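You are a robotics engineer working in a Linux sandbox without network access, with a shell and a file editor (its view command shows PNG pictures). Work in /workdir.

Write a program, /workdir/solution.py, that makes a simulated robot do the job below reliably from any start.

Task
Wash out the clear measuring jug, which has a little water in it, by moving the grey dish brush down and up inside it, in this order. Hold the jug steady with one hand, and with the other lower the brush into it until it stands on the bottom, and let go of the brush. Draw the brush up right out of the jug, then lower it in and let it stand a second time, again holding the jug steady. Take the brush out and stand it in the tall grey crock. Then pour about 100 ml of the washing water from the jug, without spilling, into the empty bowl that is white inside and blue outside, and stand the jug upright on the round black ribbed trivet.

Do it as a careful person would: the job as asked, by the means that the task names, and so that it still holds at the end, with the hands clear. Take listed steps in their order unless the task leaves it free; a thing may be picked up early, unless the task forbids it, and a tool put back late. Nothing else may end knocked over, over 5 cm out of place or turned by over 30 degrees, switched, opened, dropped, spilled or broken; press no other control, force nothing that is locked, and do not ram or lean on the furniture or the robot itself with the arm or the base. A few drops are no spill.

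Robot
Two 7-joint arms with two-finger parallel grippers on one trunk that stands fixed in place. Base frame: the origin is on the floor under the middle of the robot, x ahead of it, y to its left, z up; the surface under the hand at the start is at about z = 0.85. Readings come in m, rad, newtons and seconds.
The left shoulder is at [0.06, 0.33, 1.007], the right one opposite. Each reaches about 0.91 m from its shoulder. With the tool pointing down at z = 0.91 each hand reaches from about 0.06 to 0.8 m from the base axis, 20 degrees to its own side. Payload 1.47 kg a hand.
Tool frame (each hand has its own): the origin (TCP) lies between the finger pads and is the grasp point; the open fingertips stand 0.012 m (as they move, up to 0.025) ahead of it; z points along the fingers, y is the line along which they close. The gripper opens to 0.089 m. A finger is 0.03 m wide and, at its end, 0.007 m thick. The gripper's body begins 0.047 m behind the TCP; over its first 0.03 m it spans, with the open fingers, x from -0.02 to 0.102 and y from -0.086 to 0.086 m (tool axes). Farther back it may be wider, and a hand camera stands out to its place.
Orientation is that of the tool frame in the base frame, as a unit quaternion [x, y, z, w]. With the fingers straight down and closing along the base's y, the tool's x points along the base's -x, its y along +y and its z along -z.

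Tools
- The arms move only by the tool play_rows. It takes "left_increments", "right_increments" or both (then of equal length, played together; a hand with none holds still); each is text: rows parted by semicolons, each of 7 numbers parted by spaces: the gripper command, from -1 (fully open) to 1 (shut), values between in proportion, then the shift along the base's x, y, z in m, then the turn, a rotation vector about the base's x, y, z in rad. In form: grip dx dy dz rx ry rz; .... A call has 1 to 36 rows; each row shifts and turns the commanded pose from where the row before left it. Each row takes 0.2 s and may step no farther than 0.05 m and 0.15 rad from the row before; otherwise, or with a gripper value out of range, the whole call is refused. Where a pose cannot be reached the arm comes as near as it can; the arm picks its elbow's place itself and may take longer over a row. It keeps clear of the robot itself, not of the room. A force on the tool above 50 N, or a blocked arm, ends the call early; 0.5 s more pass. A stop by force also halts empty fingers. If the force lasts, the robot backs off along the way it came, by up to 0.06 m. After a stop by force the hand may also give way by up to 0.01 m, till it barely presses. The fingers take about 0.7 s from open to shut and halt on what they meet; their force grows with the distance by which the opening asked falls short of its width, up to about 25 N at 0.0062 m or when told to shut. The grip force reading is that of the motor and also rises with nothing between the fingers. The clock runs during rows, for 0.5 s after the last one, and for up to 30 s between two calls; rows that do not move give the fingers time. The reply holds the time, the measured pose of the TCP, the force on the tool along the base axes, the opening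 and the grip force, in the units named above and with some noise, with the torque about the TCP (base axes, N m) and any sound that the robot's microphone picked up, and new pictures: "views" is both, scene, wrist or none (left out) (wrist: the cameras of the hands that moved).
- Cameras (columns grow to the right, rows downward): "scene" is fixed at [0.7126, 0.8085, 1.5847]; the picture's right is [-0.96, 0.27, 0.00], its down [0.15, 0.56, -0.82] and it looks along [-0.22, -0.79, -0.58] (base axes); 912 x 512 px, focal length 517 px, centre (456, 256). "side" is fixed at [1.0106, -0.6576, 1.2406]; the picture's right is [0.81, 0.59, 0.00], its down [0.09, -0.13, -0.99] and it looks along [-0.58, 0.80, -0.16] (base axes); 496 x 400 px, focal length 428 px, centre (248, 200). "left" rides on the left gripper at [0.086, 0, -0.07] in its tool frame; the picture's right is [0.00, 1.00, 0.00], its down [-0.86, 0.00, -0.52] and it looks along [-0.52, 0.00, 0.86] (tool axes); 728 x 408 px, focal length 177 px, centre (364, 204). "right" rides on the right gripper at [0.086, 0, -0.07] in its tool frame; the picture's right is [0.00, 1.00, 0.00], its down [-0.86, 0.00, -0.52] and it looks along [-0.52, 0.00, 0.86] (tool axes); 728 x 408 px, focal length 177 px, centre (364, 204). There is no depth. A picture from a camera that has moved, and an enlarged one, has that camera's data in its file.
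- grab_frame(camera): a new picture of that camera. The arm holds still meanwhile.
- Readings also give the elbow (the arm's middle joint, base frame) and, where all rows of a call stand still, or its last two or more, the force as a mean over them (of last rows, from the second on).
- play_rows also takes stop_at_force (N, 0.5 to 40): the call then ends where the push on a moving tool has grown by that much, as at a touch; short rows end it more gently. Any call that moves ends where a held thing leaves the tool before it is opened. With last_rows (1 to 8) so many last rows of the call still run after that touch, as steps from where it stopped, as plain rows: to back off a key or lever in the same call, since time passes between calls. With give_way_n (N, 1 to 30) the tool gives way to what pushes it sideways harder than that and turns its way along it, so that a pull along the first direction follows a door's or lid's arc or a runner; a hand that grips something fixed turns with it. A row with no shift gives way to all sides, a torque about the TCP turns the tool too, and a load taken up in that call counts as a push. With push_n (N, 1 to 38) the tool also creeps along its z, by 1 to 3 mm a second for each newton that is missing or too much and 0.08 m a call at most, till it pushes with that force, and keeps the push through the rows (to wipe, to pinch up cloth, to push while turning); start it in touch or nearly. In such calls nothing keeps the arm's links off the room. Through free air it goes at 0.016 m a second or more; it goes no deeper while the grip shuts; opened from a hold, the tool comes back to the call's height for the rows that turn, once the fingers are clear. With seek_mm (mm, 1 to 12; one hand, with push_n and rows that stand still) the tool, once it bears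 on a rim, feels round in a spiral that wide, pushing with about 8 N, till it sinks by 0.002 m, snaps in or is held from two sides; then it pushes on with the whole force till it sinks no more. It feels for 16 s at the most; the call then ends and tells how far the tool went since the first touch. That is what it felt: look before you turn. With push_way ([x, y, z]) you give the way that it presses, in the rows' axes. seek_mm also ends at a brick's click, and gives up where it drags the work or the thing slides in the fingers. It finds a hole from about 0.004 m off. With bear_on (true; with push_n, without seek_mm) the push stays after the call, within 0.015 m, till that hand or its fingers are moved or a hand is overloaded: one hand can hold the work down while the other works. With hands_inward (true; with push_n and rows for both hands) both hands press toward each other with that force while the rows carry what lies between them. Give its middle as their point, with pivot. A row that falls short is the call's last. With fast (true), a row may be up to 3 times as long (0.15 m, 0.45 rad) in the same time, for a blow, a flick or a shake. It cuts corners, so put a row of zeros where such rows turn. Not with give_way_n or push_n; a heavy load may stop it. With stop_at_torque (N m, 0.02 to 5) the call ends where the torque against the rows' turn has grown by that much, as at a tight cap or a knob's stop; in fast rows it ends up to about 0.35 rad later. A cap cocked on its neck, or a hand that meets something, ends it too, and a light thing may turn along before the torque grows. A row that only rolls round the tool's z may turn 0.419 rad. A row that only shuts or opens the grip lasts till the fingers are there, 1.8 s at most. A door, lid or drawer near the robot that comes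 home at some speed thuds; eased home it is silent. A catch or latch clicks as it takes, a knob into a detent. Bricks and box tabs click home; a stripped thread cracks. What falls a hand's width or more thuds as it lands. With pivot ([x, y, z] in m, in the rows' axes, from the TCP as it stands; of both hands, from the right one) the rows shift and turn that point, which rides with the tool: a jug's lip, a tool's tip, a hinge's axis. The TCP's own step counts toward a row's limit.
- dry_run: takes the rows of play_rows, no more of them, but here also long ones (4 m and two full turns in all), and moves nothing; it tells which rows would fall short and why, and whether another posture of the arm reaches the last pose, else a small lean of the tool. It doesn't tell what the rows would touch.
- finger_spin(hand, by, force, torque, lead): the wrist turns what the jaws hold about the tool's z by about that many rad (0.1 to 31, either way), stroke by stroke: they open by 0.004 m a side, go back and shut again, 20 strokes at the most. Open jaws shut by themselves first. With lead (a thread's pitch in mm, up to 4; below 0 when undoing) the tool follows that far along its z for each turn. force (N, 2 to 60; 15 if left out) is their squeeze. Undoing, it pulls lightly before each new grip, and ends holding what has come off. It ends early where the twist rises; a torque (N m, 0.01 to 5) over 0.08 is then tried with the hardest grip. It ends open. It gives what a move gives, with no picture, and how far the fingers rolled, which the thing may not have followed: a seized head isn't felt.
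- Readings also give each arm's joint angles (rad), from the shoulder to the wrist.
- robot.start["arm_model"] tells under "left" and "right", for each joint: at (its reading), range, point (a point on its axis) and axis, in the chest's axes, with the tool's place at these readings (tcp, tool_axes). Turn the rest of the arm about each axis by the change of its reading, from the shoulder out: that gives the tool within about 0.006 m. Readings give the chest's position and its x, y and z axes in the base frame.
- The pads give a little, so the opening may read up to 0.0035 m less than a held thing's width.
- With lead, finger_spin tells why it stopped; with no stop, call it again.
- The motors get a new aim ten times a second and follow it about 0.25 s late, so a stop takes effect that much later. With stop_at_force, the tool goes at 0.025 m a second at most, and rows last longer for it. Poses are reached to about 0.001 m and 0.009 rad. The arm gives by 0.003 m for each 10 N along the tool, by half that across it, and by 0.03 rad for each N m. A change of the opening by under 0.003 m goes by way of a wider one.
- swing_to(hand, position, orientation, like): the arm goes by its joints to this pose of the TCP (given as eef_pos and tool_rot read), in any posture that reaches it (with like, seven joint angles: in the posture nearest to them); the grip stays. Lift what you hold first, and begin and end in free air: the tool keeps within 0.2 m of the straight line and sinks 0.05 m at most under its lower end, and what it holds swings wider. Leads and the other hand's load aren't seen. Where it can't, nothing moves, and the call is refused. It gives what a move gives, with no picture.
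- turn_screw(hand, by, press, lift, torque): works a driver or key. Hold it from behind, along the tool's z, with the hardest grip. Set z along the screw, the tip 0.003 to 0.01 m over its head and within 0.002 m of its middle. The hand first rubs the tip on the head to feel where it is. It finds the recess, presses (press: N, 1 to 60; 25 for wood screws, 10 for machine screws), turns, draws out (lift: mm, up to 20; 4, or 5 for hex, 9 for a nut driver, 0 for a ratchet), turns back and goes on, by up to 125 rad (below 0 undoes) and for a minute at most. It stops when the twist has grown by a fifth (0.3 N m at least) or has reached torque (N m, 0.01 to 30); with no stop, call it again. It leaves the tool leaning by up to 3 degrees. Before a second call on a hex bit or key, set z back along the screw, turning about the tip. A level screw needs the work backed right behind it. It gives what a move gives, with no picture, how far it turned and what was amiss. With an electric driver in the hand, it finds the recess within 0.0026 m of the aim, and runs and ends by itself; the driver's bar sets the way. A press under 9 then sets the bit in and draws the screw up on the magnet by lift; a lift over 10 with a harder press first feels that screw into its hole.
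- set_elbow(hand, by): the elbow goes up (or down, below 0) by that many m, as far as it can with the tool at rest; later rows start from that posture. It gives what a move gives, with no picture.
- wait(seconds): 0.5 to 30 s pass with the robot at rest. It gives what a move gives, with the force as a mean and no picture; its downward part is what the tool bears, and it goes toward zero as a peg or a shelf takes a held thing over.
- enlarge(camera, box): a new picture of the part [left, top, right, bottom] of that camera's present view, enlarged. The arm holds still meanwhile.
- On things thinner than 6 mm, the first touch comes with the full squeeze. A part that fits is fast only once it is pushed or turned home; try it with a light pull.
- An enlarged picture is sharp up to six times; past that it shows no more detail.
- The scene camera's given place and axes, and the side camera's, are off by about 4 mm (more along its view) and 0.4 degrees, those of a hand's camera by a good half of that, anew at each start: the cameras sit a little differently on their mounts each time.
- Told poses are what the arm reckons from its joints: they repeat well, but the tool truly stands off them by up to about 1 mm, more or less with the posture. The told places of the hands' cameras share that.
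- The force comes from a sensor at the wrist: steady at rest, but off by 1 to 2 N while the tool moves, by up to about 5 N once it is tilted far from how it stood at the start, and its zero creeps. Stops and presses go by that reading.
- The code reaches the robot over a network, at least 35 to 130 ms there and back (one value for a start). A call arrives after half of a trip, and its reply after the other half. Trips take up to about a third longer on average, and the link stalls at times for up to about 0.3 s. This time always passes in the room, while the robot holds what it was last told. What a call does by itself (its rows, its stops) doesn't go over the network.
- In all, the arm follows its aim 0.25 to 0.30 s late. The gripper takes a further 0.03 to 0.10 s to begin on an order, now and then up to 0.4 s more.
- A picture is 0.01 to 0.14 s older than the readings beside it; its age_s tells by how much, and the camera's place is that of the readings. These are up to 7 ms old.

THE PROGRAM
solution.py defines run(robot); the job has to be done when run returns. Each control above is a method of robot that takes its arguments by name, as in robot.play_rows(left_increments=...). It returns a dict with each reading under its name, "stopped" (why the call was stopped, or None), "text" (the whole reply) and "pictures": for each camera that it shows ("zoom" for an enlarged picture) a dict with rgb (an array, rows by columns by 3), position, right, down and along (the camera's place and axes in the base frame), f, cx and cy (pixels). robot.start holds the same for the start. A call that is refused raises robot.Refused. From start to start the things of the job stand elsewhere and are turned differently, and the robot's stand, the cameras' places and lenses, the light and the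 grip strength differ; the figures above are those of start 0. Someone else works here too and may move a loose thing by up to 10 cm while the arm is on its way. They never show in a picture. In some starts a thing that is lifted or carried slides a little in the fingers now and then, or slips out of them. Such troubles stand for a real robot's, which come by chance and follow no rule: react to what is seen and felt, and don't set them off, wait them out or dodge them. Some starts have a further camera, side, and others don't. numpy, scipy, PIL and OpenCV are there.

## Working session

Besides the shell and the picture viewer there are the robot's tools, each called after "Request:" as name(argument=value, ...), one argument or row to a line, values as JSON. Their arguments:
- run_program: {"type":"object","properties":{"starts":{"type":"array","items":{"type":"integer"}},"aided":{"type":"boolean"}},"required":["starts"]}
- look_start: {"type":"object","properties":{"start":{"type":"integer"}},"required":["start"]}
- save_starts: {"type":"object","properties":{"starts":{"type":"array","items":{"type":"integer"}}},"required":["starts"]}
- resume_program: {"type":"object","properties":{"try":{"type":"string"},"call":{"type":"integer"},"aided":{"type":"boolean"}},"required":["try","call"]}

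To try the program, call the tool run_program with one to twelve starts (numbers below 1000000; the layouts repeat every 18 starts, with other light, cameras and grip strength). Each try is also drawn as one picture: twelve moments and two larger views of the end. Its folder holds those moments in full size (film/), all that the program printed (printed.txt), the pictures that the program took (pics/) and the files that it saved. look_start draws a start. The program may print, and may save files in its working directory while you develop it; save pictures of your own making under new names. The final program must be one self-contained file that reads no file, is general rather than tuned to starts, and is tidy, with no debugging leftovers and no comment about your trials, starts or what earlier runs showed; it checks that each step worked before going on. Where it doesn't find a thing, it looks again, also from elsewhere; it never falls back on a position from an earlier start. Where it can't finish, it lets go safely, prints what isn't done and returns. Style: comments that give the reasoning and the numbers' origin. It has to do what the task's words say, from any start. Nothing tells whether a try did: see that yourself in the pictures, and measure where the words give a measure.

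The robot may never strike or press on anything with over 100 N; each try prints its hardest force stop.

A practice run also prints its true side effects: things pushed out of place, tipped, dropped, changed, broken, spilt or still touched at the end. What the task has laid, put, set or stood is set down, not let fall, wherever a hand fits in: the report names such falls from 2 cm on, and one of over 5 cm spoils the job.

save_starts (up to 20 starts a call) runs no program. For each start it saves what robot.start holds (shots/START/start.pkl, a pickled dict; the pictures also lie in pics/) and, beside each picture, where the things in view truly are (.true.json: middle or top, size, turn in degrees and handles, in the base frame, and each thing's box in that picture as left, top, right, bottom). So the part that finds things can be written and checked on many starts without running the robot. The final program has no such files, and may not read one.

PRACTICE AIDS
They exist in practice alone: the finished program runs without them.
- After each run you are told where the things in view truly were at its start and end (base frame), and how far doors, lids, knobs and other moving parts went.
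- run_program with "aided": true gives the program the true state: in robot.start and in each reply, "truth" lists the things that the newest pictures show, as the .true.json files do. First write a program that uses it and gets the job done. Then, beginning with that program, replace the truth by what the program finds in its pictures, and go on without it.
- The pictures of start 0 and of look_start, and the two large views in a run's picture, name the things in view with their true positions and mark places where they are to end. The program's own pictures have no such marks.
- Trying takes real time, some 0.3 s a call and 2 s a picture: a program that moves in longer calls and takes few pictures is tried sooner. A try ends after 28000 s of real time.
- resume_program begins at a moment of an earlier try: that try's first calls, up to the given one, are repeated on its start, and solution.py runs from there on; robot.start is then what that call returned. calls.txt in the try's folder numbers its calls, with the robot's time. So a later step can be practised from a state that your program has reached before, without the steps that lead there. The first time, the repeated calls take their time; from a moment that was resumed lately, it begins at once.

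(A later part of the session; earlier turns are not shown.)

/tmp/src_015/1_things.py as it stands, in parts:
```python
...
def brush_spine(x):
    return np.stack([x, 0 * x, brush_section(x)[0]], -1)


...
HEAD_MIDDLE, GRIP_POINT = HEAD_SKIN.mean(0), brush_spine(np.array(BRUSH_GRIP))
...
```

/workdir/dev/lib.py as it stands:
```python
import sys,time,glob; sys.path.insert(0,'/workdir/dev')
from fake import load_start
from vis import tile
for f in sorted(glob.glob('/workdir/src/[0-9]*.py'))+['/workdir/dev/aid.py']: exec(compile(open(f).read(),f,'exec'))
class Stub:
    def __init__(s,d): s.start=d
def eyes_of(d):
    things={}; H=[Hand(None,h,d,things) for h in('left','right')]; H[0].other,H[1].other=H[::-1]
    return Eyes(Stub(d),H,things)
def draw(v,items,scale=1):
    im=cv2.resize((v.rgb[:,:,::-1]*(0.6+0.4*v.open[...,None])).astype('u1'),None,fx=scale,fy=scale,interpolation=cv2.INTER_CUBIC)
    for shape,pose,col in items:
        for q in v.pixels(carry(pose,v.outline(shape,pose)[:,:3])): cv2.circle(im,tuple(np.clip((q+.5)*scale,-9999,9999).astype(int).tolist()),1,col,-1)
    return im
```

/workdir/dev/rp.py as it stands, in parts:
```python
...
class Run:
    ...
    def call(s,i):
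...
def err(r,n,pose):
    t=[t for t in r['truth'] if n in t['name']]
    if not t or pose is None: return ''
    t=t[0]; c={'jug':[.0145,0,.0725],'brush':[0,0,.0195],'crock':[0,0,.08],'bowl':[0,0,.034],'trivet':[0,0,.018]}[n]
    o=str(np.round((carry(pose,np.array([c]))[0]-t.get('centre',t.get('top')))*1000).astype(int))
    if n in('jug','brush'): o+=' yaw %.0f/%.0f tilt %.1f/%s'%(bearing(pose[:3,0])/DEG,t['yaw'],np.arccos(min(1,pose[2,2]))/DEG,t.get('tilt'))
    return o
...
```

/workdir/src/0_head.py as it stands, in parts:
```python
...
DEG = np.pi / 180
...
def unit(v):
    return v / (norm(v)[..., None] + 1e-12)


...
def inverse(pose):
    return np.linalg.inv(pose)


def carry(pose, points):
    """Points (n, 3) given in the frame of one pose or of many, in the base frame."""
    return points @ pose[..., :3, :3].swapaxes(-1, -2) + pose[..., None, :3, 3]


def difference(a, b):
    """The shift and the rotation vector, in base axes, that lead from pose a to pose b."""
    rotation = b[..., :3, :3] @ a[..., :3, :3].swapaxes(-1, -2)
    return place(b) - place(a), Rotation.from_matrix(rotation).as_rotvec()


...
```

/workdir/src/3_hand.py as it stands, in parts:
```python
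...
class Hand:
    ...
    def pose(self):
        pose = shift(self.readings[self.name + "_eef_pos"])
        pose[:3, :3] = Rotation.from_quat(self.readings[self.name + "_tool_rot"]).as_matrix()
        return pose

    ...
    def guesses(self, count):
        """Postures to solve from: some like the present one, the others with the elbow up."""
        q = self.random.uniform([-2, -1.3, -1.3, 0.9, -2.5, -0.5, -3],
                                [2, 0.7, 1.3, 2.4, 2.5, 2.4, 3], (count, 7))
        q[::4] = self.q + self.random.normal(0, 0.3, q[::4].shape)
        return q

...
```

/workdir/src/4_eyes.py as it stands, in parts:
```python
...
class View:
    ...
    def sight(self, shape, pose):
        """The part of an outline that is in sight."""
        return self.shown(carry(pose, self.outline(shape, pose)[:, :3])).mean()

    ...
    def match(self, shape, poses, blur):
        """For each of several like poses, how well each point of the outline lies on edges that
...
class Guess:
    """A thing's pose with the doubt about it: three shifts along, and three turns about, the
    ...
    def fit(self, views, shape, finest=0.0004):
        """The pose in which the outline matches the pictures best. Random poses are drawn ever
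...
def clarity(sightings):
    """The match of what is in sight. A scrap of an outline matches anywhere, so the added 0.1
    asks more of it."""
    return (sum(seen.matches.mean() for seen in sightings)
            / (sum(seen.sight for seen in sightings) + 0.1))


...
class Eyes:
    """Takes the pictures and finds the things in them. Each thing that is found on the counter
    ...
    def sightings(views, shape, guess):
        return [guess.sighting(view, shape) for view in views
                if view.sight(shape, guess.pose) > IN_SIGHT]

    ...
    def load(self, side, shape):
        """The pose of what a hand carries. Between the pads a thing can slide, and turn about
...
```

```bash
cd /workdir/dev; export OMP_NUM_THREADS=1; cat rp.py; cat log.py; cat rg.py
```

```text
# replay recorded looks: rp.py RUN [indices to draw] ; without indices prints errors for all
from lib import *
import lib
def crop(v,items,c,r,size=420):
    sc=size/(2*r/v.pixel_size(c)); o=v.pixels(c); M=np.array([[sc,0,size/2-sc*o[0]],[0,sc,size/2-sc*o[1]]])
    im=cv2.warpAffine((v.rgb[:,:,::-1]*(0.7+0.3*v.open[...,None])).astype('u1'),M,(size,size),flags=cv2.INTER_CUBIC)
    for shape,pose,col in items:
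        for q in v.pixels(carry(pose,v.outline(shape,pose)[:,:3])): cv2.circle(im,tuple(np.clip(np.round(M@np.r_[q,1]),-9999,9999).astype(int).tolist()),1,col,-1)
    return im
class Run:
    def __init__(s,name):
        s.dir=glob.glob(f'/workdir/runs/*{name}')[-1]; s.D=pickle.load(open(s.dir+'/rec.pkl','rb')); s.rec=s.D['rec']; s.cal=pickle.load(open(s.dir+'/cal.pkl','rb')) if glob.glob(s.dir+'/cal.pkl') else {}
    def eyes(s,i):
        r=s.rec[i]; d=dict(r['readings'],pictures=s.D['plain']); e=eyes_of(d); e.things.update(r['things']); e.mounts=dict(r['mounts']); vars(e).update(r['state']); vars(e).update(s.cal.get(i,{})); e.mounts=dict(e.mounts); e.V=[]; e.last=None
        for k,(l,h) in r['loads'].items(): e.hands[k].load,e.hands[k].hold=l,h
        pics=[(c,{**p,'rgb':cv2.imdecode(p['rgb'],1)}) for c,p in r['pics']]; used=[]
        def cu(camera,target,radius):
            k=[j for j,(c,p) in enumerate(pics) if c==camera]; k=[j for j in k if j not in used] or k
            if k: used.append(k[0]); v=e.view(camera,pics[k[0]][1],target); e.V.append(v)
            else: v=e.view(camera,e.plain[camera],target); v.open[:]=0
            return v
        e.close_up=cu; return e,r
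    def call(s,i):
        r=s.rec[i]
        if r['name']=='check': r['name']='load'; r['args']=['right' if 'brush' in r['args'][0] else 'left',r['args'][0]]
        if r['name']=='water_in_bowl' and '008' in s.dir: r['things']['bowl']=true_poses(s.rec[0]['truth'])['bowl']
        e,r=s.eyes(i); t0=time.time(); a=[vars(lib)[x] if isinstance(x,str) and x.endswith('outline') else Guess(x['pose'],x['doubt'],x['pivot']) if isinstance(x,dict) else x for x in r['args']]
        try: out=getattr(e,r['name'])(*a)
        except Trouble as t: out=None; print('TROUBLE',t)
        n={'locate':a[0] if a else 0,'near_last_place':a[0] if a else 0,'survey':'jug','standing_brush':'brush','water_in_bowl':'bowl','jug_on_trivet':'jug'}.get(r['name']) or [k for k in LOOKS if k in str(r['args'][1])][0]
        r['dt']=time.time()-t0; s.cal[i+1]=dict(mounts=dict(e.mounts),covariance=e.covariance)
        pose=out if np.ndim(out)==2 else e.things.get(n); return e,r,n,pose,out
def err(r,n,pose):
    t=[t for t in r['truth'] if n in t['name']]
    if not t or pose is None: return ''
    t=t[0]; c={'jug':[.0145,0,.0725],'brush':[0,0,.0195],'crock':[0,0,.08],'bowl':[0,0,.034],'trivet':[0,0,.018]}[n]
    o=str(np.round((carry(pose,np.array([c]))[0]-t.get('centre',t.get('top')))*1000).astype(int))
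    if n in('jug','brush'): o+=' yaw %.0f/%.0f tilt %.1f/%s'%(bearing(pose[:3,0])/DEG,t['yaw'],np.arccos(min(1,pose[2,2]))/DEG,t.get('tilt'))
    return o
if __name__=='__main__':
    R=Run(sys.argv[1]); I=[int(x) for x in sys.argv[2:]]; ims=[]; import os
    for i in I or [i for i,r in enumerate(R.rec) if not (isinstance(r["out"],str) and r["args"]==["trivet"])]:
        e,r,n,pose,out=R.call(i)
        print(i,r['name'][:6],n,'%.1fs'%r['dt'],'%.2f x%.0f %d/%d'%(e.last[0],e.last[1],len(e.last[2]),len(e.V)) if isinstance(e.last,tuple) else e.last,'' if np.ndim(out)==2 or r['name']=='locate' else out,err(r,n,pose),'| before '+err(r,n,r['things'].get(n)) if r['name'] not in('locate','water_in_bowl') else '',flush=True)
        if I: ims+=[crop(v,[] if os.environ.get('RAW') else [(LOOKS[n].shape,pose,(0,0,255))],carry(pose,LOOKS[n].shape(Z)[:,:3]).mean(0),float(os.environ.get('R',.15))) for v in e.V]
    if not I: pickle.dump(R.cal,open(R.dir+'/cal.pkl','wb'))
    if ims:
        ims+=[ims[0]*0]*(-len(ims)%3); cv2.imwrite('../view/z.png',np.vstack([np.hstack(ims[k:k+3]) for k in range(0,len(ims),3)]))


# ---- dev wrapper: records every vision call and every robot call
import pickle, time, traceback
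_run = run; REC = []; LOGF = open('log.txt', 'w'); _depth = [0]
class Proxy:
    def __init__(s, r): s.r = r; s.start = r.start; s.Refused = r.Refused; s.pics = []; s.o = r.start; s.truth = {t['name']: t for t in r.start.get('truth', [])[::-1]}
    def __getattr__(s, k):
        def f(**kw):
            where = '>'.join(x.name for x in traceback.extract_stack()[-9:-1] if x.name not in ('call', 'play', 'g', 'run', '<lambda>', '<listcomp>', 'main', '<module>', '_run', '_run_code', '_run_module_as_main', 'begin', 'approach'))
            if k == 'swing_to': print('   swing', np.round(s.o[kw['hand'] + '_joint angles'], 2).tolist(), np.round(kw['like'], 2).tolist(), file=LOGF)
            o = getattr(s.r, k)(**kw)
            if 'left_joint angles' in o: s.o = o
            if k == 'swing_to': print('   off', np.round(np.array(o[kw['hand'] + '_joint angles']) - kw['like'], 2).tolist(), file=LOGF)
            if k in ('grab_frame', 'enlarge'):
                p = dict(list(o['pictures'].values())[0]); p['rgb'] = cv2.imencode('.png', p['rgb'], [cv2.IMWRITE_PNG_COMPRESSION, 1])[1]; s.pics.append((kw['camera'], p))
                s.truth.update({t['name']: t for t in o.get('truth', [])[::-1]})
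            else:
                print(o['clock'], k, where, 'gaps', o['left_finger_gap'], o['right_finger_gap'], 'F', o['left_wrist_force'], o['right_wrist_force'], o['stopped'] or '', o.get('heard') or '', file=LOGF, flush=True)
            return o
        return f
def _wrap(name):
    fn = getattr(Eyes, name)
    def g(s, *a):
        if _depth[0]: return fn(s, *a)
        _depth[0] = 1; s.robot.pics = []; H = s.hands['left']; t = time.process_time()
        r = dict(name=name, args=[x.__name__ if callable(x) else vars(x) if isinstance(x, Guess) else x for x in a], things=dict(s.things), mounts=dict(s.mounts), state={k: v for k, v in vars(s).items() if isinstance(v, (bool, int, float, np.ndarray))},
                 readings={k: v for k, v in H.readings.items() if k not in ('pictures', 'text')}, loads={k: (h.load, h.hold) for k, h in s.hands.items()}, where=[x.name for x in traceback.extract_stack()[-6:-1]], out='trouble')
        try: r['out'] = fn(s, *a); return r['out']
        finally:
            _depth[0] = 0; r.update(pics=s.robot.pics, truth=list(s.robot.truth.values()), after=dict(s.things), cpu=time.process_time() - t); REC.append(r)
            print('   look', len(REC) - 1, name, r['args'][:1], [c for c, _ in r['pics']], '%.1fs' % r['cpu'], r['out'] if np.ndim(r['out']) == 0 else 'pose', file=LOGF, flush=True)
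    setattr(Eyes, name, g)
for _n in ('survey', 'locate', 'near_last_place', 'load', 'standing_brush', 'water_in_bowl', 'jug_on_trivet'): _wrap(_n)
def run(robot):
    t = time.time()
    try: _run(Proxy(robot))
    finally:
        pickle.dump(dict(plain={k: {**p, 'rgb': p['rgb']} for k, p in robot.start['pictures'].items()}, rec=REC), open('rec.pkl', 'wb')); print('real %.0f s, cpu %.0f s' % (time.time() - t, time.process_time()))
# regression over recorded aided looks: rg.py GLOB KINDS [part nparts]; prints the outliers
from rp import *
import re,collections
F=sorted(glob.glob(f'../runs/{sys.argv[1]}_*/rec.pkl')); K=sys.argv[2].split(','); S=collections.defaultdict(list)
if len(sys.argv)>3: F=F[int(sys.argv[3])::int(sys.argv[4])]
for f in F:
    R=Run(f.split('/')[2])
    for i,r in enumerate(R.rec):
        if not (r['name'] in K or (r['name'] in('locate','near_last_place') and r['args'][0] in K)) or not r['pics']: continue
        e,r,n,pose,out=R.call(i); s=err(r,n,pose)
        if not s: continue
        v=[float(x) for x in re.findall(r'-?\d+\.?\d*',s)]; d=norm(np.array(v[:3])); t=abs(v[5]-v[6]) if len(v)>6 else 0; y=abs((v[3]-v[4]+180)%360-180) if len(v)>4 else 0
        sl=norm(difference(r['things'][n]@inverse(r['loads'][r['args'][0]][1]),pose@inverse(r['loads'][r['args'][0]][1]))[0])*1000 if r['name']=='load' else 0
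        S[r['name'],n].append((d,t,y,sl,r['dt'],e.last[0] if e.last else 0))
        if d>6.5 or t>3.5 or y>(12 if r['name']!='load' else 45) or (n=='jug' and sl>5) or (out is None and r['name']!='locate'): print(f.split('/')[2],i,r['name'],n,s,'slide %.0f'%sl,'%.2f'%e.last[0] if e.last else None,flush=True)
for k,v in S.items(): print(k,len(v),'mean',np.mean(v,0).round(1),'max',np.max(v,0).round(1),'low clarity',np.sort(np.array(v)[:,-1])[:10].round(2))
```

```bash
cd /workdir/dev; export OMP_NUM_THREADS=1; python3 rp.py 027_start104 11 12 16 2>&1 | tail -20
```

```text
TROUBLE the brush is not to be seen in the right hand
11 load brush 0.4s None None [-2 -1  2] yaw 90/63 tilt 93.0/93 | before [-2 -1  2] yaw 90/63 tilt 93.0/93
TROUBLE the brush is not to be seen in the right hand
12 load brush 0.4s None None [-3 -2  2] yaw 91/63 tilt 93.0/93 | before [-3 -2  2] yaw 91/63 tilt 93.0/93
16 load brush 0.5s 0.26 x2 1/1  [-17  31 -10] yaw 114/57 tilt 98.8/93 | before [-2 -1  2] yaw 87/57 tilt 93.0/93
```

View /workdir/view/z.png

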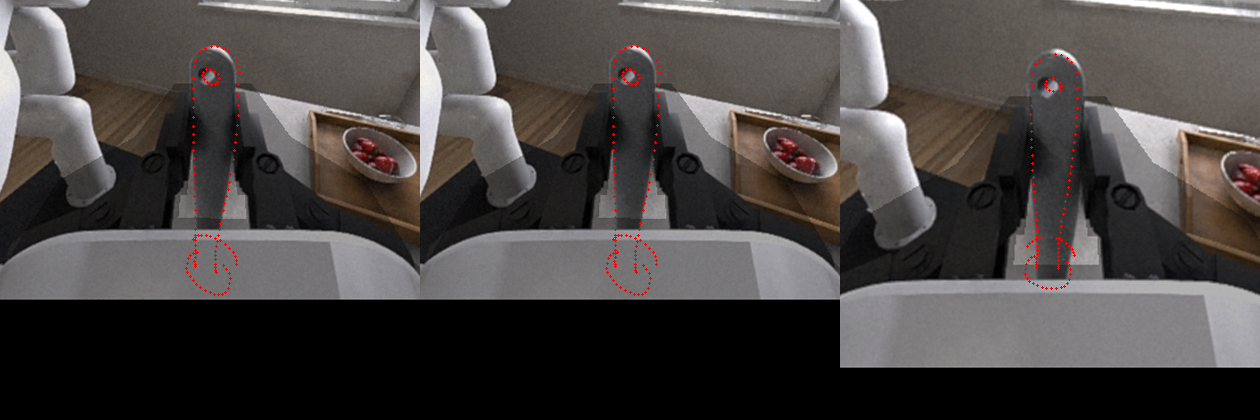

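```bash
cd /workdir; grep -v '^   \(swing\|off\)' runs/027_start104/log.txt | cut -c1-170 | head -90
```

```text
   look 0 survey [['crock', 'bowl', 'trivet', 'jug', 'brush']] ['scene', 'left', 'right'] 7.0s trouble
9.1 play_rows recover>set_gap gaps 0.0887 0.058 F [-0.2, 0.2, 0.0] [-0.2, 0.0, 0.0]  
10.4 swing_to recover>park>travel gaps 0.0887 0.058 F [-0.2, 0.1, 0.0] [-0.2, 0.1, 0.0]  
12.4 swing_to recover>park>travel gaps 0.0887 0.058 F [-0.1, 0.4, 0.2] [-0.1, 0.0, 0.0]  
13.8 swing_to recover>park>travel gaps 0.0887 0.058 F [-0.2, 0.3, 0.0] [-0.1, 0.0, 0.1]  
15.3 play_rows recover>set_gap gaps 0.058 0.058 F [-0.2, 0.4, -0.1] [0.0, 0.1, 0.0]  
16.6 swing_to recover>park>travel gaps 0.058 0.058 F [0.1, 0.3, 0.1] [-0.1, 0.1, 0.0]  
18.0 swing_to recover>park>travel gaps 0.058 0.058 F [-0.5, -0.2, 0.1] [-0.1, 0.1, 0.1]  
   look 1 survey [['brush']] ['scene', 'left', 'right'] 3.9s trouble
24.8 play_rows recover>park>move gaps 0.058 0.058 F [-0.1, 0.2, 0.2] [-0.1, 0.0, 0.1]  
26.5 play_rows recover>park>move gaps 0.058 0.058 F [-0.2, 0.2, 0.0] [0.0, 0.2, -0.1]  
   look 2 survey [['brush']] ['scene', 'left', 'right'] 4.6s None
   look 3 locate ['brush'] ['scene', 'left', 'right'] 1.2s None
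34.4 play_rows wash>take_brush>set_gap gaps 0.058 0.05 F [-0.4, 0.4, 0.4] [-0.1, 0.2, 0.1]  
36.0 swing_to take_brush>reach_lying_brush>travel gaps 0.058 0.05 F [-0.4, 0.1, 0.1] [-0.1, -0.1, 0.1]  
37.5 swing_to take_brush>reach_lying_brush>travel gaps 0.058 0.05 F [-0.2, 0.0, 0.3] [0.0, -0.1, -0.1]  
39.0 swing_to take_brush>reach_lying_brush>travel gaps 0.058 0.05 F [-0.2, -0.1, 0.1] [0.1, -0.1, 0.1]  
40.5 swing_to take_brush>reach_lying_brush>travel gaps 0.058 0.05 F [-0.2, 0.2, 0.2] [-0.1, 0.0, 0.1]  
42.0 swing_to take_brush>reach_lying_brush>travel gaps 0.058 0.05 F [-0.1, 0.1, 0.2] [-0.2, 0.1, 0.0]  
43.5 swing_to take_brush>reach_lying_brush>travel gaps 0.058 0.05 F [-0.1, 0.0, 0.1] [-0.2, 0.1, -0.1]  
45.2 swing_to take_brush>reach_lying_brush>travel gaps 0.058 0.05 F [0.0, -0.1, 0.3] [-0.1, 0.1, 0.3]  
   look 4 locate ['brush'] ['scene', 'left', 'right'] 1.5s None
48.1 play_rows wash>take_brush>reach_lying_brush>close_in>move gaps 0.058 0.05 F [-0.1, -0.1, 0.2] [0.1, 0.0, -0.1]  
53.0 play_rows wash>take_brush>reach_lying_brush>close_in>feel_way_to>move gaps 0.058 0.05 F [-0.1, 0.2, 0.1] [-0.1, 0.1, 0.0]  
   look 5 near_last_place ['brush'] ['scene', 'left', 'right'] 1.5s pose
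56.4 play_rows wash>take_brush>take>grip>set_gap gaps 0.058 0.0248 F [-0.1, 0.2, 0.1] [-0.1, 0.1, 0.1]  
58.5 play_rows wash>take_brush>move gaps 0.058 0.0248 F [0.0, -0.1, 0.4] [0.2, 0.1, -1.0]  
   look 6 locate ['jug'] ['scene', 'left'] 0.8s None
62.9 swing_to steady_jug>close_in_on_jug>travel gaps 0.058 0.0248 F [-0.4, -0.1, 0.1] [-0.2, 0.0, -0.7]  
64.4 swing_to steady_jug>close_in_on_jug>travel gaps 0.058 0.0248 F [-0.1, 0.3, 0.2] [0.1, 0.1, -0.7]  
65.9 swing_to steady_jug>close_in_on_jug>travel gaps 0.058 0.0248 F [-0.2, -0.3, 0.1] [-0.1, 0.2, -0.7]  
   look 7 locate ['jug'] ['scene', 'left'] 0.4s None
67.9 play_rows wash>steady_jug>close_in_on_jug>set_gap gaps 0.04 0.0248 F [-0.4, 0.0, 0.1] [-0.1, 0.1, -0.7]  
68.8 play_rows wash>steady_jug>close_in_on_jug>close_in>move gaps 0.04 0.0248 F [-0.7, -0.1, 0.0] [-0.1, 0.1, -0.8]  
72.3 play_rows wash>steady_jug>close_in_on_jug>close_in>feel_way_to>move gaps 0.04 0.0248 F [-0.3, -0.4, 0.2] [0.1, 0.0, -0.7]  
   look 8 near_last_place ['jug'] ['scene', 'left'] 0.9s pose
75.0 play_rows wash>steady_jug>grip>set_gap gaps 0.0085 0.0248 F [0.0, -0.2, 0.8] [0.0, 0.1, -0.7]  
76.6 swing_to wash>stand_brush>bring_brush_over>travel gaps 0.0085 0.0248 F [0.4, 0.0, 0.7] [0.1, -0.1, -0.6]  
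77.8 swing_to wash>stand_brush>bring_brush_over>travel gaps 0.0085 0.0248 F [-0.2, 0.0, 0.9] [0.0, 0.3, -0.6]  
79.3 swing_to wash>stand_brush>bring_brush_over>travel gaps 0.0085 0.0248 F [-0.4, -0.1, 0.8] [-0.1, 0.1, -0.7]  
81.0 swing_to wash>stand_brush>bring_brush_over>travel gaps 0.0085 0.0248 F [-0.3, -0.2, 0.6] [-0.3, 0.1, -0.7]  
82.5 swing_to wash>stand_brush>bring_brush_over>travel gaps 0.0085 0.0248 F [-0.2, -0.3, 0.3] [-0.2, 0.3, -0.7]  
84.0 swing_to wash>stand_brush>bring_brush_over>travel gaps 0.0085 0.0248 F [0.0, -0.2, 0.4] [-0.4, 0.3, -1.4]  
85.5 swing_to wash>stand_brush>bring_brush_over>travel gaps 0.0085 0.0248 F [-0.3, -0.1, 0.7] [-0.2, 0.4, -0.9]  
86.8 swing_to wash>stand_brush>bring_brush_over>travel gaps 0.0085 0.0248 F [0.5, -0.4, 0.5] [-0.4, 0.6, -0.8]  
88.7 swing_to wash>stand_brush>bring_brush_over>travel gaps 0.0085 0.0248 F [-0.3, 0.0, 0.2] [-0.2, 0.6, -1.2]  
   look 9 load ['right'] ['right'] 0.5s pose
91.1 play_rows wash>stand_brush>bring_brush_over>move gaps 0.0085 0.0248 F [-0.3, -0.2, 0.4] [-0.3, 0.6, -1.0]  
97.9 play_rows wash>stand_brush>feel_way_to>move gaps 0.0085 0.0248 F [-0.2, -0.1, 1.0] [-0.3, 0.6, -0.8]  
101.0 play_rows wash>stand_brush>move gaps 0.0085 0.0248 F [-0.5, -0.3, 0.5] [-0.1, 1.0, -0.6]  
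103.1 play_rows wash>stand_brush>touch_down>move gaps 0.0085 0.0248 F [0.3, -0.5, 0.5] [0.2, 1.4, 0.2] stopped in row 8 (right hand): the force on the tool changed by as 
104.4 play_rows wash>stand_brush>let_go>set_gap gaps 0.0085 0.0495 F [0.4, -0.4, 0.5] [-0.1, 0.5, -0.2]  
105.7 play_rows wash>stand_brush>back_off>move gaps 0.0085 0.0495 F [0.1, -0.1, 0.8] [0.1, 0.5, 0.0]  
107.3 wait wash>stand_brush gaps 0.0085 0.0495 F [0.2, -0.1, 0.6] [-0.2, 0.4, -0.2]  
   look 10 standing_brush ['jug'] ['scene', 'left', 'right'] 1.5s pose
110.9 play_rows wash>take_brush>reach_standing_brush>move gaps 0.0085 0.0495 F [-0.1, -0.1, 0.3] [-0.1, 0.4, -0.3]  
114.4 play_rows wash>take_brush>reach_standing_brush>feel_way_to>move gaps 0.0085 0.0495 F [0.1, -0.3, 0.4] [0.0, 0.4, -0.1]  
115.9 play_rows wash>take_brush>take>grip>set_gap gaps 0.0085 0.0253 F [0.3, -0.6, 0.2] [-0.5, 0.6, 0.8]  
119.6 play_rows wash>take_brush>move gaps 0.0085 0.0248 F [0.0, 0.1, 0.2] [-0.3, 0.6, -0.9]  
120.7 play_rows wash>stand_brush>bring_brush_over>move gaps 0.0085 0.0248 F [0.0, 0.0, 0.2] [-0.2, 0.5, -1.0]  
   look 11 load ['right'] ['right'] 0.4s trouble
122.2 play_rows wash>stand_brush>bring_brush_over>move gaps 0.0085 0.0248 F [-0.2, 0.0, 0.6] [-0.3, 0.5, -1.0]  
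   look 12 load ['right'] ['right'] 0.4s trouble
124.4 play_rows recover>set_gap gaps 0.0387 0.0248 F [-0.2, 0.0, 0.3] [-0.2, 0.5, -1.0]  
125.7 play_rows recover>back_off>move gaps 0.0387 0.0248 F [-0.4, -0.4, 0.4] [-0.2, 0.5, -1.0]  
127.2 swing_to recover>park>travel gaps 0.0387 0.0248 F [-0.4, 0.0, 0.3] [-0.2, 0.6, -0.8]  
128.6 swing_to recover>park>travel gaps 0.0387 0.0248 F [-0.2, -0.1, 0.7] [0.0, 0.6, -0.8]  
130.2 swing_to recover>park>travel gaps 0.0387 0.0248 F [0.3, 0.2, 0.0] [-0.2, 0.6, -0.9]  
   look 13 locate ['jug'] ['scene', 'left'] 0.4s None
132.2 swing_to steady_jug>close_in_on_jug>travel gaps 0.0387 0.0248 F [-0.2, 0.2, 0.5] [-0.1, 0.7, -0.9]  
133.6 swing_to steady_jug>close_in_on_jug>travel gaps 0.0387 0.0248 F [-0.2, 0.1, 0.6] [0.0, 0.9, -1.0]  
135.5 swing_to steady_jug>close_in_on_jug>travel gaps 0.0387 0.0248 F [-0.1, 0.2, 0.6] [-0.1, 0.7, -1.0]  
138.3 swing_to steady_jug>close_in_on_jug>travel gaps 0.0387 0.0248 F [-0.2, 0.0, 0.1] [-0.1, 0.5, -0.7]  
139.8 swing_to steady_jug>close_in_on_jug>travel gaps 0.0387 0.0248 F [-0.3, 0.0, 0.0] [-0.1, 0.5, -0.9]  
141.3 swing_to steady_jug>close_in_on_jug>travel gaps 0.0387 0.0248 F [0.0, 0.1, 0.6] [-0.1, 0.8, -0.8]  
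   look 14 locate ['jug'] ['scene', 'left', 'right'] 0.8s None
144.3 play_rows wash>steady_jug>close_in_on_jug>set_gap gaps 0.04 0.0248 F [-0.2, 0.1, 0.2] [-0.3, 0.6, -0.9]  
145.2 play_rows wash>steady_jug>close_in_on_jug>close_in>move gaps 0.04 0.0248 F [-0.2, 0.0, 0.3] [-0.1, 0.7, -0.8]  
148.7 play_rows wash>steady_jug>close_in_on_jug>close_in>feel_way_to>move gaps 0.04 0.0248 F [-0.4, 0.0, 0.5] [-0.3, 0.6, -0.9]  
   look 15 near_last_place ['jug'] ['scene', 'left', 'right'] 0.7s pose
151.2 play_rows wash>steady_jug>grip>set_gap gaps 0.0085 0.0248 F [-0.2, -0.1, 0.5] [-0.2, 0.6, -0.8]  
153.5 swing_to wash>stand_brush>bring_brush_over>travel gaps 0.0085 0.0248 F [-0.4, -0.1, 0.4] [-0.2, 0.5, -0.8]  
154.7 swing_to wash>stand_brush>bring_brush_over>travel gaps 0.0085 0.0248 F [-0.4, -0.1, 0.2] [-0.3, 0.5, -0.8]  
156.7 swing_to wash>stand_brush>bring_brush_over>travel gaps 0.0085 0.0248 F [-0.4, -0.2, 0.4] [-0.1, 0.7, -0.8]  
   look 16 load ['right'] ['right'] 0.5s pose
159.7 play_rows wash>stand_brush>bring_brush_over>move gaps 0.0085 0.0248 F [-0.4, -0.3, 0.3] [-0.2, 0.7, -0.8]  
163.6 play_rows wash>stand_brush>feel_way_to>move gaps 0.0085 0.0248 F [0.2, -0.3, 0.4] [-0.1, 0.7, -0.8] stopped in row 9 (right hand): the force on the tool changed by 
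165.0 play_rows recover>back_off>move gaps 0.0085 0.0248 F [0.1, 0.0, 0.6] [-0.1, 0.6, -0.9]  
166.6 play_rows recover>set_gap gaps 0.0387 0.0248 F [-0.5, -0.1, 0.4] [-0.1, 0.5, -0.9]  
167.9 play_rows recover>back_off>move gaps 0.0387 0.0248 F [-0.3, 0.0, 0.5] [-0.1, 0.5, -0.7]  
```

```bash
cd /workdir/dev; export OMP_NUM_THREADS=1; cat > lg.py <<'E'
# lg.py RUN idx... : scores of each guess in Eyes.refine
from rp import *
import lib
def refine(self, views, shape, guesses, least):
    print(' views',[(v.camera,round(v.sight(shape,guesses[0].pose),2)) for v in views])
    for g in guesses:
        p=g.fit(views,shape,0.001); sc=[round(float(v.match(shape,p[None],0.001).mean()),3) for v in views]
        seen=self.sightings(views,shape,Guess(p,0.25*g.doubt,g.pivot)); m,r=difference(guesses[0].pose@g.pivot,p@g.pivot); A=(p@g.pivot)[:3,:3]
        print('  ',sc,'clar %.2f'%clarity(seen),[round(clarity([s]),2) for s in seen],(m@A*1000).round(0),(r@A/DEG).round(0),err(RR,NN,p))
    return orig(self,views,shape,guesses,least)
orig=Eyes.refine; Eyes.refine=refine
R=Run(sys.argv[1])
for i in map(int,sys.argv[2:]):
    RR=R.rec[i]; NN='jug' if 'jug_out' in str(RR['args']) else 'brush'; print(i); R.call(i)
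E
python3 lg.py 027_start104 9 11 12 16; python3 lg.py 027_start115 9 10;  python3 rp.py 027_start115 9 10
```

```text
9
 views [('right', np.float64(0.41))]
   [0.239] clar 0.40 [np.float64(0.4)] [-1. -1.  1.] [ 4.  5. -1.] [-3  7  2] yaw 101/95 tilt 98.0/93
   [0.23] clar 0.26 [np.float64(0.26)] [-4. -0.  5.] [ 1. 12. -2.] [-4 22  4] yaw 98/95 tilt 105.4/93
   [0.223] clar 0.26 [np.float64(0.26)] [-8. -1. 10.] [ 0. 10. -2.] [-5 25  0] yaw 95/95 tilt 103.6/93
   [0.185] clar 0.22 [np.float64(0.22)] [-13.  -1.  17.] [-1.  7. -2.] [-5 29 -5] yaw 93/95 tilt 100.3/93
   [0.219] clar 0.26 [np.float64(0.26)] [ 29.  -0. -15.] [ 0. 17. -0.] [ 0 -2 31] yaw 105/95 tilt 110.5/93
11
 views [('right', np.float64(0.39))]
   [0.192] clar 0.35 [np.float64(0.35)] [-0.  0.  3.] [ 8.  5. -1.] [-4  8  3] yaw 98/63 tilt 98.6/93
   [0.181] clar 0.34 [np.float64(0.34)] [1. 0. 2.] [ 8.  7. -1.] [-5 10  4] yaw 101/63 tilt 100.5/93
   [0.216] clar 0.24 [np.float64(0.24)] [-9.  3. 13.] [13. 12.  1.] [-15  26   0] yaw 114/63 tilt 105.0/93
   [0.186] clar 0.25 [np.float64(0.25)] [ 9. -1. -6.] [16. 16. -3.] [-4 11 13] yaw 104/63 tilt 109.5/93
   [0.167] clar 0.30 [np.float64(0.3)] [-5.  2.  8.] [12.  5. -1.] [-6 13 -1] yaw 99/63 tilt 97.8/93
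TROUBLE the brush is not to be seen in the right hand
12
 views [('right', np.float64(0.39))]
   [0.193] clar 0.35 [np.float64(0.35)] [-1.  0.  3.] [ 8.  6. -1.] [-6  8  2] yaw 98/63 tilt 98.6/93
   [0.174] clar 0.32 [np.float64(0.32)] [ 1. -0. -3.] [ 6.  8. -1.] [-5  5  4] yaw 103/63 tilt 100.8/93
   [0.226] clar 0.25 [np.float64(0.25)] [-9.  2. 13.] [12. 13.  1.] [-17  26  -1] yaw 114/63 tilt 105.3/93
   [0.176] clar 0.22 [np.float64(0.22)] [ 8. -1. -5.] [14. 16. -3.] [-6 12 12] yaw 104/63 tilt 109.4/93
   [0.163] clar 0.32 [np.float64(0.32)] [-5.  2.  9.] [11.  4. -1.] [-7 12 -2] yaw 97/63 tilt 97.2/93
TROUBLE the brush is not to be seen in the right hand
16
 views [('right', np.float64(0.4))]
   [0.199] clar 0.35 [np.float64(0.35)] [-1.  0.  3.] [ 8.  6. -1.] [-5 10  2] yaw 97/57 tilt 98.9/93
   [0.223] clar 0.25 [np.float64(0.25)] [-11.   4.  15.] [15. 11.  0.] [-16  27  -3] yaw 113/57 tilt 103.5/93
   [0.199] clar 0.36 [np.float64(0.36)] [0. 0. 1.] [ 8.  7. -1.] [-5  9  3] yaw 99/57 tilt 100.0/93
   [0.188] clar 0.23 [np.float64(0.23)] [-18.  -5. -15.] [14. 20. -4.] [ -7  18 -15] yaw 103/57 tilt 113.5/93
   [0.225] clar 0.26 [np.float64(0.26)] [-14.   6.  20.] [18.  9.  1.] [-17  30  -7] yaw 114/57 tilt 101.5/93
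9
 views [('scene', np.float64(0.34)), ('right', np.float64(0.64))]
   [0.002, 0.134] clar 0.17 [np.float64(0.11), np.float64(0.19)] [-7.  1.  0.] [4. 5. 1.] [ 1  0 -7] yaw 137/150 tilt 97.3/98
   [0.048, 0.116] clar 0.12 [np.float64(0.08), np.float64(0.14)] [-30.   1.  27.] [ 4.  0. -1.] [  2  11 -38] yaw 160/150 tilt 93.5/98
   [0.038, 0.13] clar 0.13 [np.float64(0.07), np.float64(0.15)] [-36.   1.  16.] [ 3.  4. -1.] [  2   6 -39] yaw 131/150 tilt 94.7/98
   [0.022, 0.087] clar 0.12 [np.float64(0.12)] [ 7.  4. 22.] [10. -9.  1.] [-2  4 -5] yaw -124/150 tilt 94.8/98
   [0.023, 0.131] clar 0.17 [np.float64(0.17)] [  2.  -0. -25.] [ 2. 10. -0.] [  6 -14   7] yaw 112/150 tilt 96.8/98
 views [('scene', np.float64(0.34)), ('right', np.float64(0.64))]
   [0.002, 0.134] clar 0.17 [np.float64(0.11), np.float64(0.19)] [-7.  1.  0.] [4. 5. 1.] [ 1  0 -7] yaw 137/150 tilt 97.3/98
   [0.048, 0.116] clar 0.12 [np.float64(0.08), np.float64(0.14)] [-30.   1.  27.] [ 4.  0. -1.] [  2  11 -38] yaw 160/150 tilt 93.5/98
   [0.025, 0.098] clar 0.13 [np.float64(0.13)] [14.  0. 18.] [ 3. -9.  4.] [-3  3  3] yaw -130/150 tilt 95.0/98
   [0.034, 0.097] clar 0.13 [np.float64(0.13)] [10. -1. 15.] [ 0. -8.  4.] [-1  0  1] yaw -131/150 tilt 93.9/98
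   [0.038, 0.13] clar 0.13 [np.float64(0.07), np.float64(0.15)] [-36.   1.  16.] [ 3.  4. -1.] [  2   6 -39] yaw 131/150 tilt 94.7/98
TROUBLE the brush is not to be seen in the right hand
10
 views [('scene', np.float64(0.34)), ('right', np.float64(0.64))]
   [0.027, 0.126] clar 0.17 [np.float64(0.17)] [-4.  1. -2.] [ 6. -0.  2.] [  1 -10  -4] yaw -179/151 tilt 96.3/98
   [0.043, 0.119] clar 0.12 [np.float64(0.08), np.float64(0.13)] [-37.   1.  20.] [2. 2. 0.] [  2   6 -42] yaw 146/151 tilt 94.8/98
   [0.038, 0.125] clar 0.12 [np.float64(0.07), np.float64(0.14)] [-35.   1.  16.] [ 4.  4. -1.] [  3   6 -38] yaw 131/151 tilt 94.5/98
   [0.02, 0.115] clar 0.13 [np.float64(0.13)] [ 4.  2. 22.] [ 6. -9.  1.] [-1  3 -8] yaw -122/151 tilt 93.7/98
   [0.013, 0.146] clar 0.12 [np.float64(0.03), np.float64(0.15)] [-32.   3. -15.] [-3. 12.  3.] [  4  -8 -27] yaw 113/151 tilt 99.0/98
 views [('scene', np.float64(0.34)), ('right', np.float64(0.64))]
   [0.027, 0.126] clar 0.17 [np.float64(0.17)] [-4.  1. -2.] [ 6. -0.  2.] [  1 -10  -4] yaw -179/151 tilt 96.3/98
   [0.043, 0.119] clar 0.12 [np.float64(0.08), np.float64(0.13)] [-37.   1.  20.] [2. 2. 0.] [  2   6 -42] yaw 146/151 tilt 94.8/98
   [0.038, 0.125] clar 0.12 [np.float64(0.07), np.float64(0.14)] [-35.   1.  16.] [ 4.  4. -1.] [  3   6 -38] yaw 131/151 tilt 94.5/98
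   [0.02, 0.115] clar 0.13 [np.float64(0.13)] [ 4.  2. 22.] [ 6. -9.  1.] [-1  3 -8] yaw -122/151 tilt 93.7/98
   [0.036, 0.12] clar 0.15 [np.float64(0.15)] [ 9. -2. 15.] [-3. -7.  4.] [0 0 0] yaw -131/151 tilt 93.1/98
TROUBLE the brush is not to be seen in the right hand
TROUBLE the brush is not to be seen in the right hand
9 load brush 1.9s None None [ 5 -6 -1] yaw 163/150 tilt 93.1/98 | before [ 5 -6 -1] yaw 163/150 tilt 93.1/98
TROUBLE the brush is not to be seen in the right hand
10 load brush 1.6s None None [ 6 -6 -1] yaw 163/151 tilt 93.1/98 | before [ 6 -6 -1] yaw 163/151 tilt 93.1/98
```

View /workdir/view/z.png

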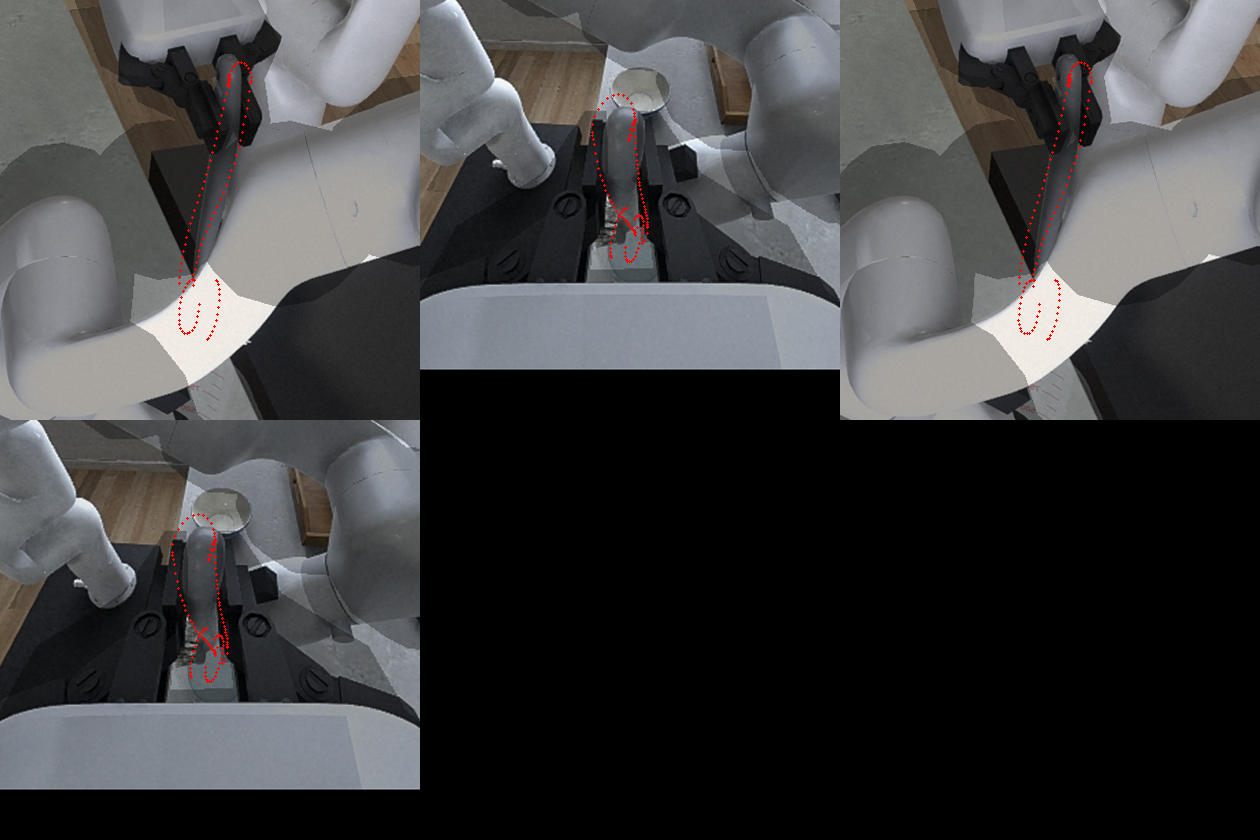

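```bash
cd /workdir/dev; export OMP_NUM_THREADS=1; cat ed.py; cat lib.py | head -30; cat > t1.py <<'E'
from rp import *
import lib
# how do the seen holds of the brush relate to the pads? (roll of nearest oval axis, y offset), before/after
for f in sorted(glob.glob('../runs/02[17]_*/rec.pkl')):
    D=pickle.load(open(f,'rb'))['rec']
    for i,r in enumerate(D):
        if r['name']=='load' and 'brush' in r['args'][1]:
            s=r['args'][0]; h0=r['loads'][s][1]; tool=r['things']['brush']@inverse(h0)
            def d(h):
                y=h[1,:3]; ax=unit(brush_spine(np.array(-0.06))-brush_spine(np.array(-0.095)))
                return '%5.0f sk%3.0f y%3.0f'%(np.arctan2(y@np.cross(ax,Y),y[1])/DEG, np.arcsin(y@ax)/DEG, carry(h,GRIP_POINT[None])[0,1]*1000)
            a=d(h0)
            if abs(float(a[:5]))>4: print(f.split('/')[2],i,'gap %.4f'%r['readings'][s+'_finger_gap'],a,'->',d(inverse(tool)@r['out']) if np.ndim(r['out'])==2 else None,len(r['pics']))
E
python3 t1.py
```

```text
def sub(p,*pairs):
    p='/workdir/'+p; s=open(p).read()
    for a,b in zip(pairs[::2],pairs[1::2]):
        if isinstance(a,tuple):
            i=s.index(a[0]); j=s.index(a[1],i) if a[1] else len(s); s=s[:i]+b+s[j:]
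        else:
            assert s.count(a)==1,(s.count(a),a); s=s.replace(a,b)
    open(p,'w').write(s)
import sys,time,glob; sys.path.insert(0,'/workdir/dev')
from fake import load_start
from vis import tile
for f in sorted(glob.glob('/workdir/src/[0-9]*.py'))+['/workdir/dev/aid.py']: exec(compile(open(f).read(),f,'exec'))
class Stub:
    def __init__(s,d): s.start=d
def eyes_of(d):
    things={}; H=[Hand(None,h,d,things) for h in('left','right')]; H[0].other,H[1].other=H[::-1]
    return Eyes(Stub(d),H,things)
def draw(v,items,scale=1):
    im=cv2.resize((v.rgb[:,:,::-1]*(0.6+0.4*v.open[...,None])).astype('u1'),None,fx=scale,fy=scale,interpolation=cv2.INTER_CUBIC)
    for shape,pose,col in items:
        for q in v.pixels(carry(pose,v.outline(shape,pose)[:,:3])): cv2.circle(im,tuple(np.clip((q+.5)*scale,-9999,9999).astype(int).tolist()),1,col,-1)
    return im
021_start102 13 gap 0.0252   -20 sk -1 y  1 ->   -20 sk -0 y  1 1
021_start102 20 gap 0.0248   -20 sk -2 y  1 ->   -21 sk -1 y  1 3
021_start104 11 gap 0.0248   -20 sk -2 y  1 -> None 0
021_start104 12 gap 0.0248   -20 sk -2 y  1 -> None 0
021_start104 16 gap 0.0248   -20 sk -2 y  1 -> None 0
021_start104 20 gap 0.0248   -20 sk -2 y  1 -> None 0
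021_start104 24 gap 0.0248   -20 sk -2 y  1 -> None 0
021_start65 9 gap 0.0248   -20 sk -2 y  0 ->   -24 sk -1 y  1 2
021_start65 13 gap 0.0245   -20 sk -2 y -0 ->   -27 sk -0 y  1 3
021_start70 9 gap 0.0248   -20 sk -2 y  0 ->   -18 sk -1 y  0 1
021_start79 35 gap 0.0240    20 sk  2 y  0 ->    28 sk  0 y -0 3
021_start90 16 gap 0.0240   -20 sk -2 y  0 ->   -23 sk  0 y  1 3
021_start97 12 gap 0.0249    20 sk  2 y -0 ->    25 sk  0 y -1 1
021_start97 17 gap 0.0159    90 sk  4 y -2 ->    96 sk  1 y -4 3
027_start104 11 gap 0.0248   -20 sk -2 y  1 -> None 1
027_start104 12 gap 0.0248   -20 sk -2 y  1 -> None 1
027_start104 16 gap 0.0248   -20 sk -2 y  1 ->    -9 sk -2 y -2 1
027_start104 20 gap 0.0248    -9 sk -2 y -2 ->   -15 sk  0 y  1 2
027_start104 24 gap 0.0253   -20 sk -2 y -1 ->   -18 sk -1 y -1 3
027_start115 9 gap 0.0161    70 sk  4 y -2 -> None 2
027_start115 10 gap 0.0161    70 sk  4 y -2 -> None 2
027_start115 14 gap 0.0161    70 sk  4 y -2 ->    77 sk  0 y -3 2
027_start115 18 gap 0.0161    90 sk  4 y -3 ->    94 sk  2 y -3 3
027_start120 20 gap 0.0245   -20 sk -2 y -0 ->   -26 sk  0 y  0 3
027_start122 9 gap 0.0244   -20 sk -2 y  1 ->   -17 sk -1 y -0 2
027_start122 13 gap 0.0252   -20 sk -1 y  0 ->   -17 sk -1 y -0 3
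027_start124 9 gap 0.0252   -20 sk -2 y  0 ->   -17 sk -1 y -0 2
027_start126 11 gap 0.0248   -20 sk -2 y  0 ->   -19 sk -1 y  0 1
027_start126 18 gap 0.0160   -90 sk -6 y -0 ->   -99 sk -0 y  2 2
027_start79 9 gap 0.0244    20 sk  1 y  0 ->    27 sk -0 y -1 1
027_start79 13 gap 0.0160    70 sk  4 y -3 ->    80 sk  1 y -4 3
```

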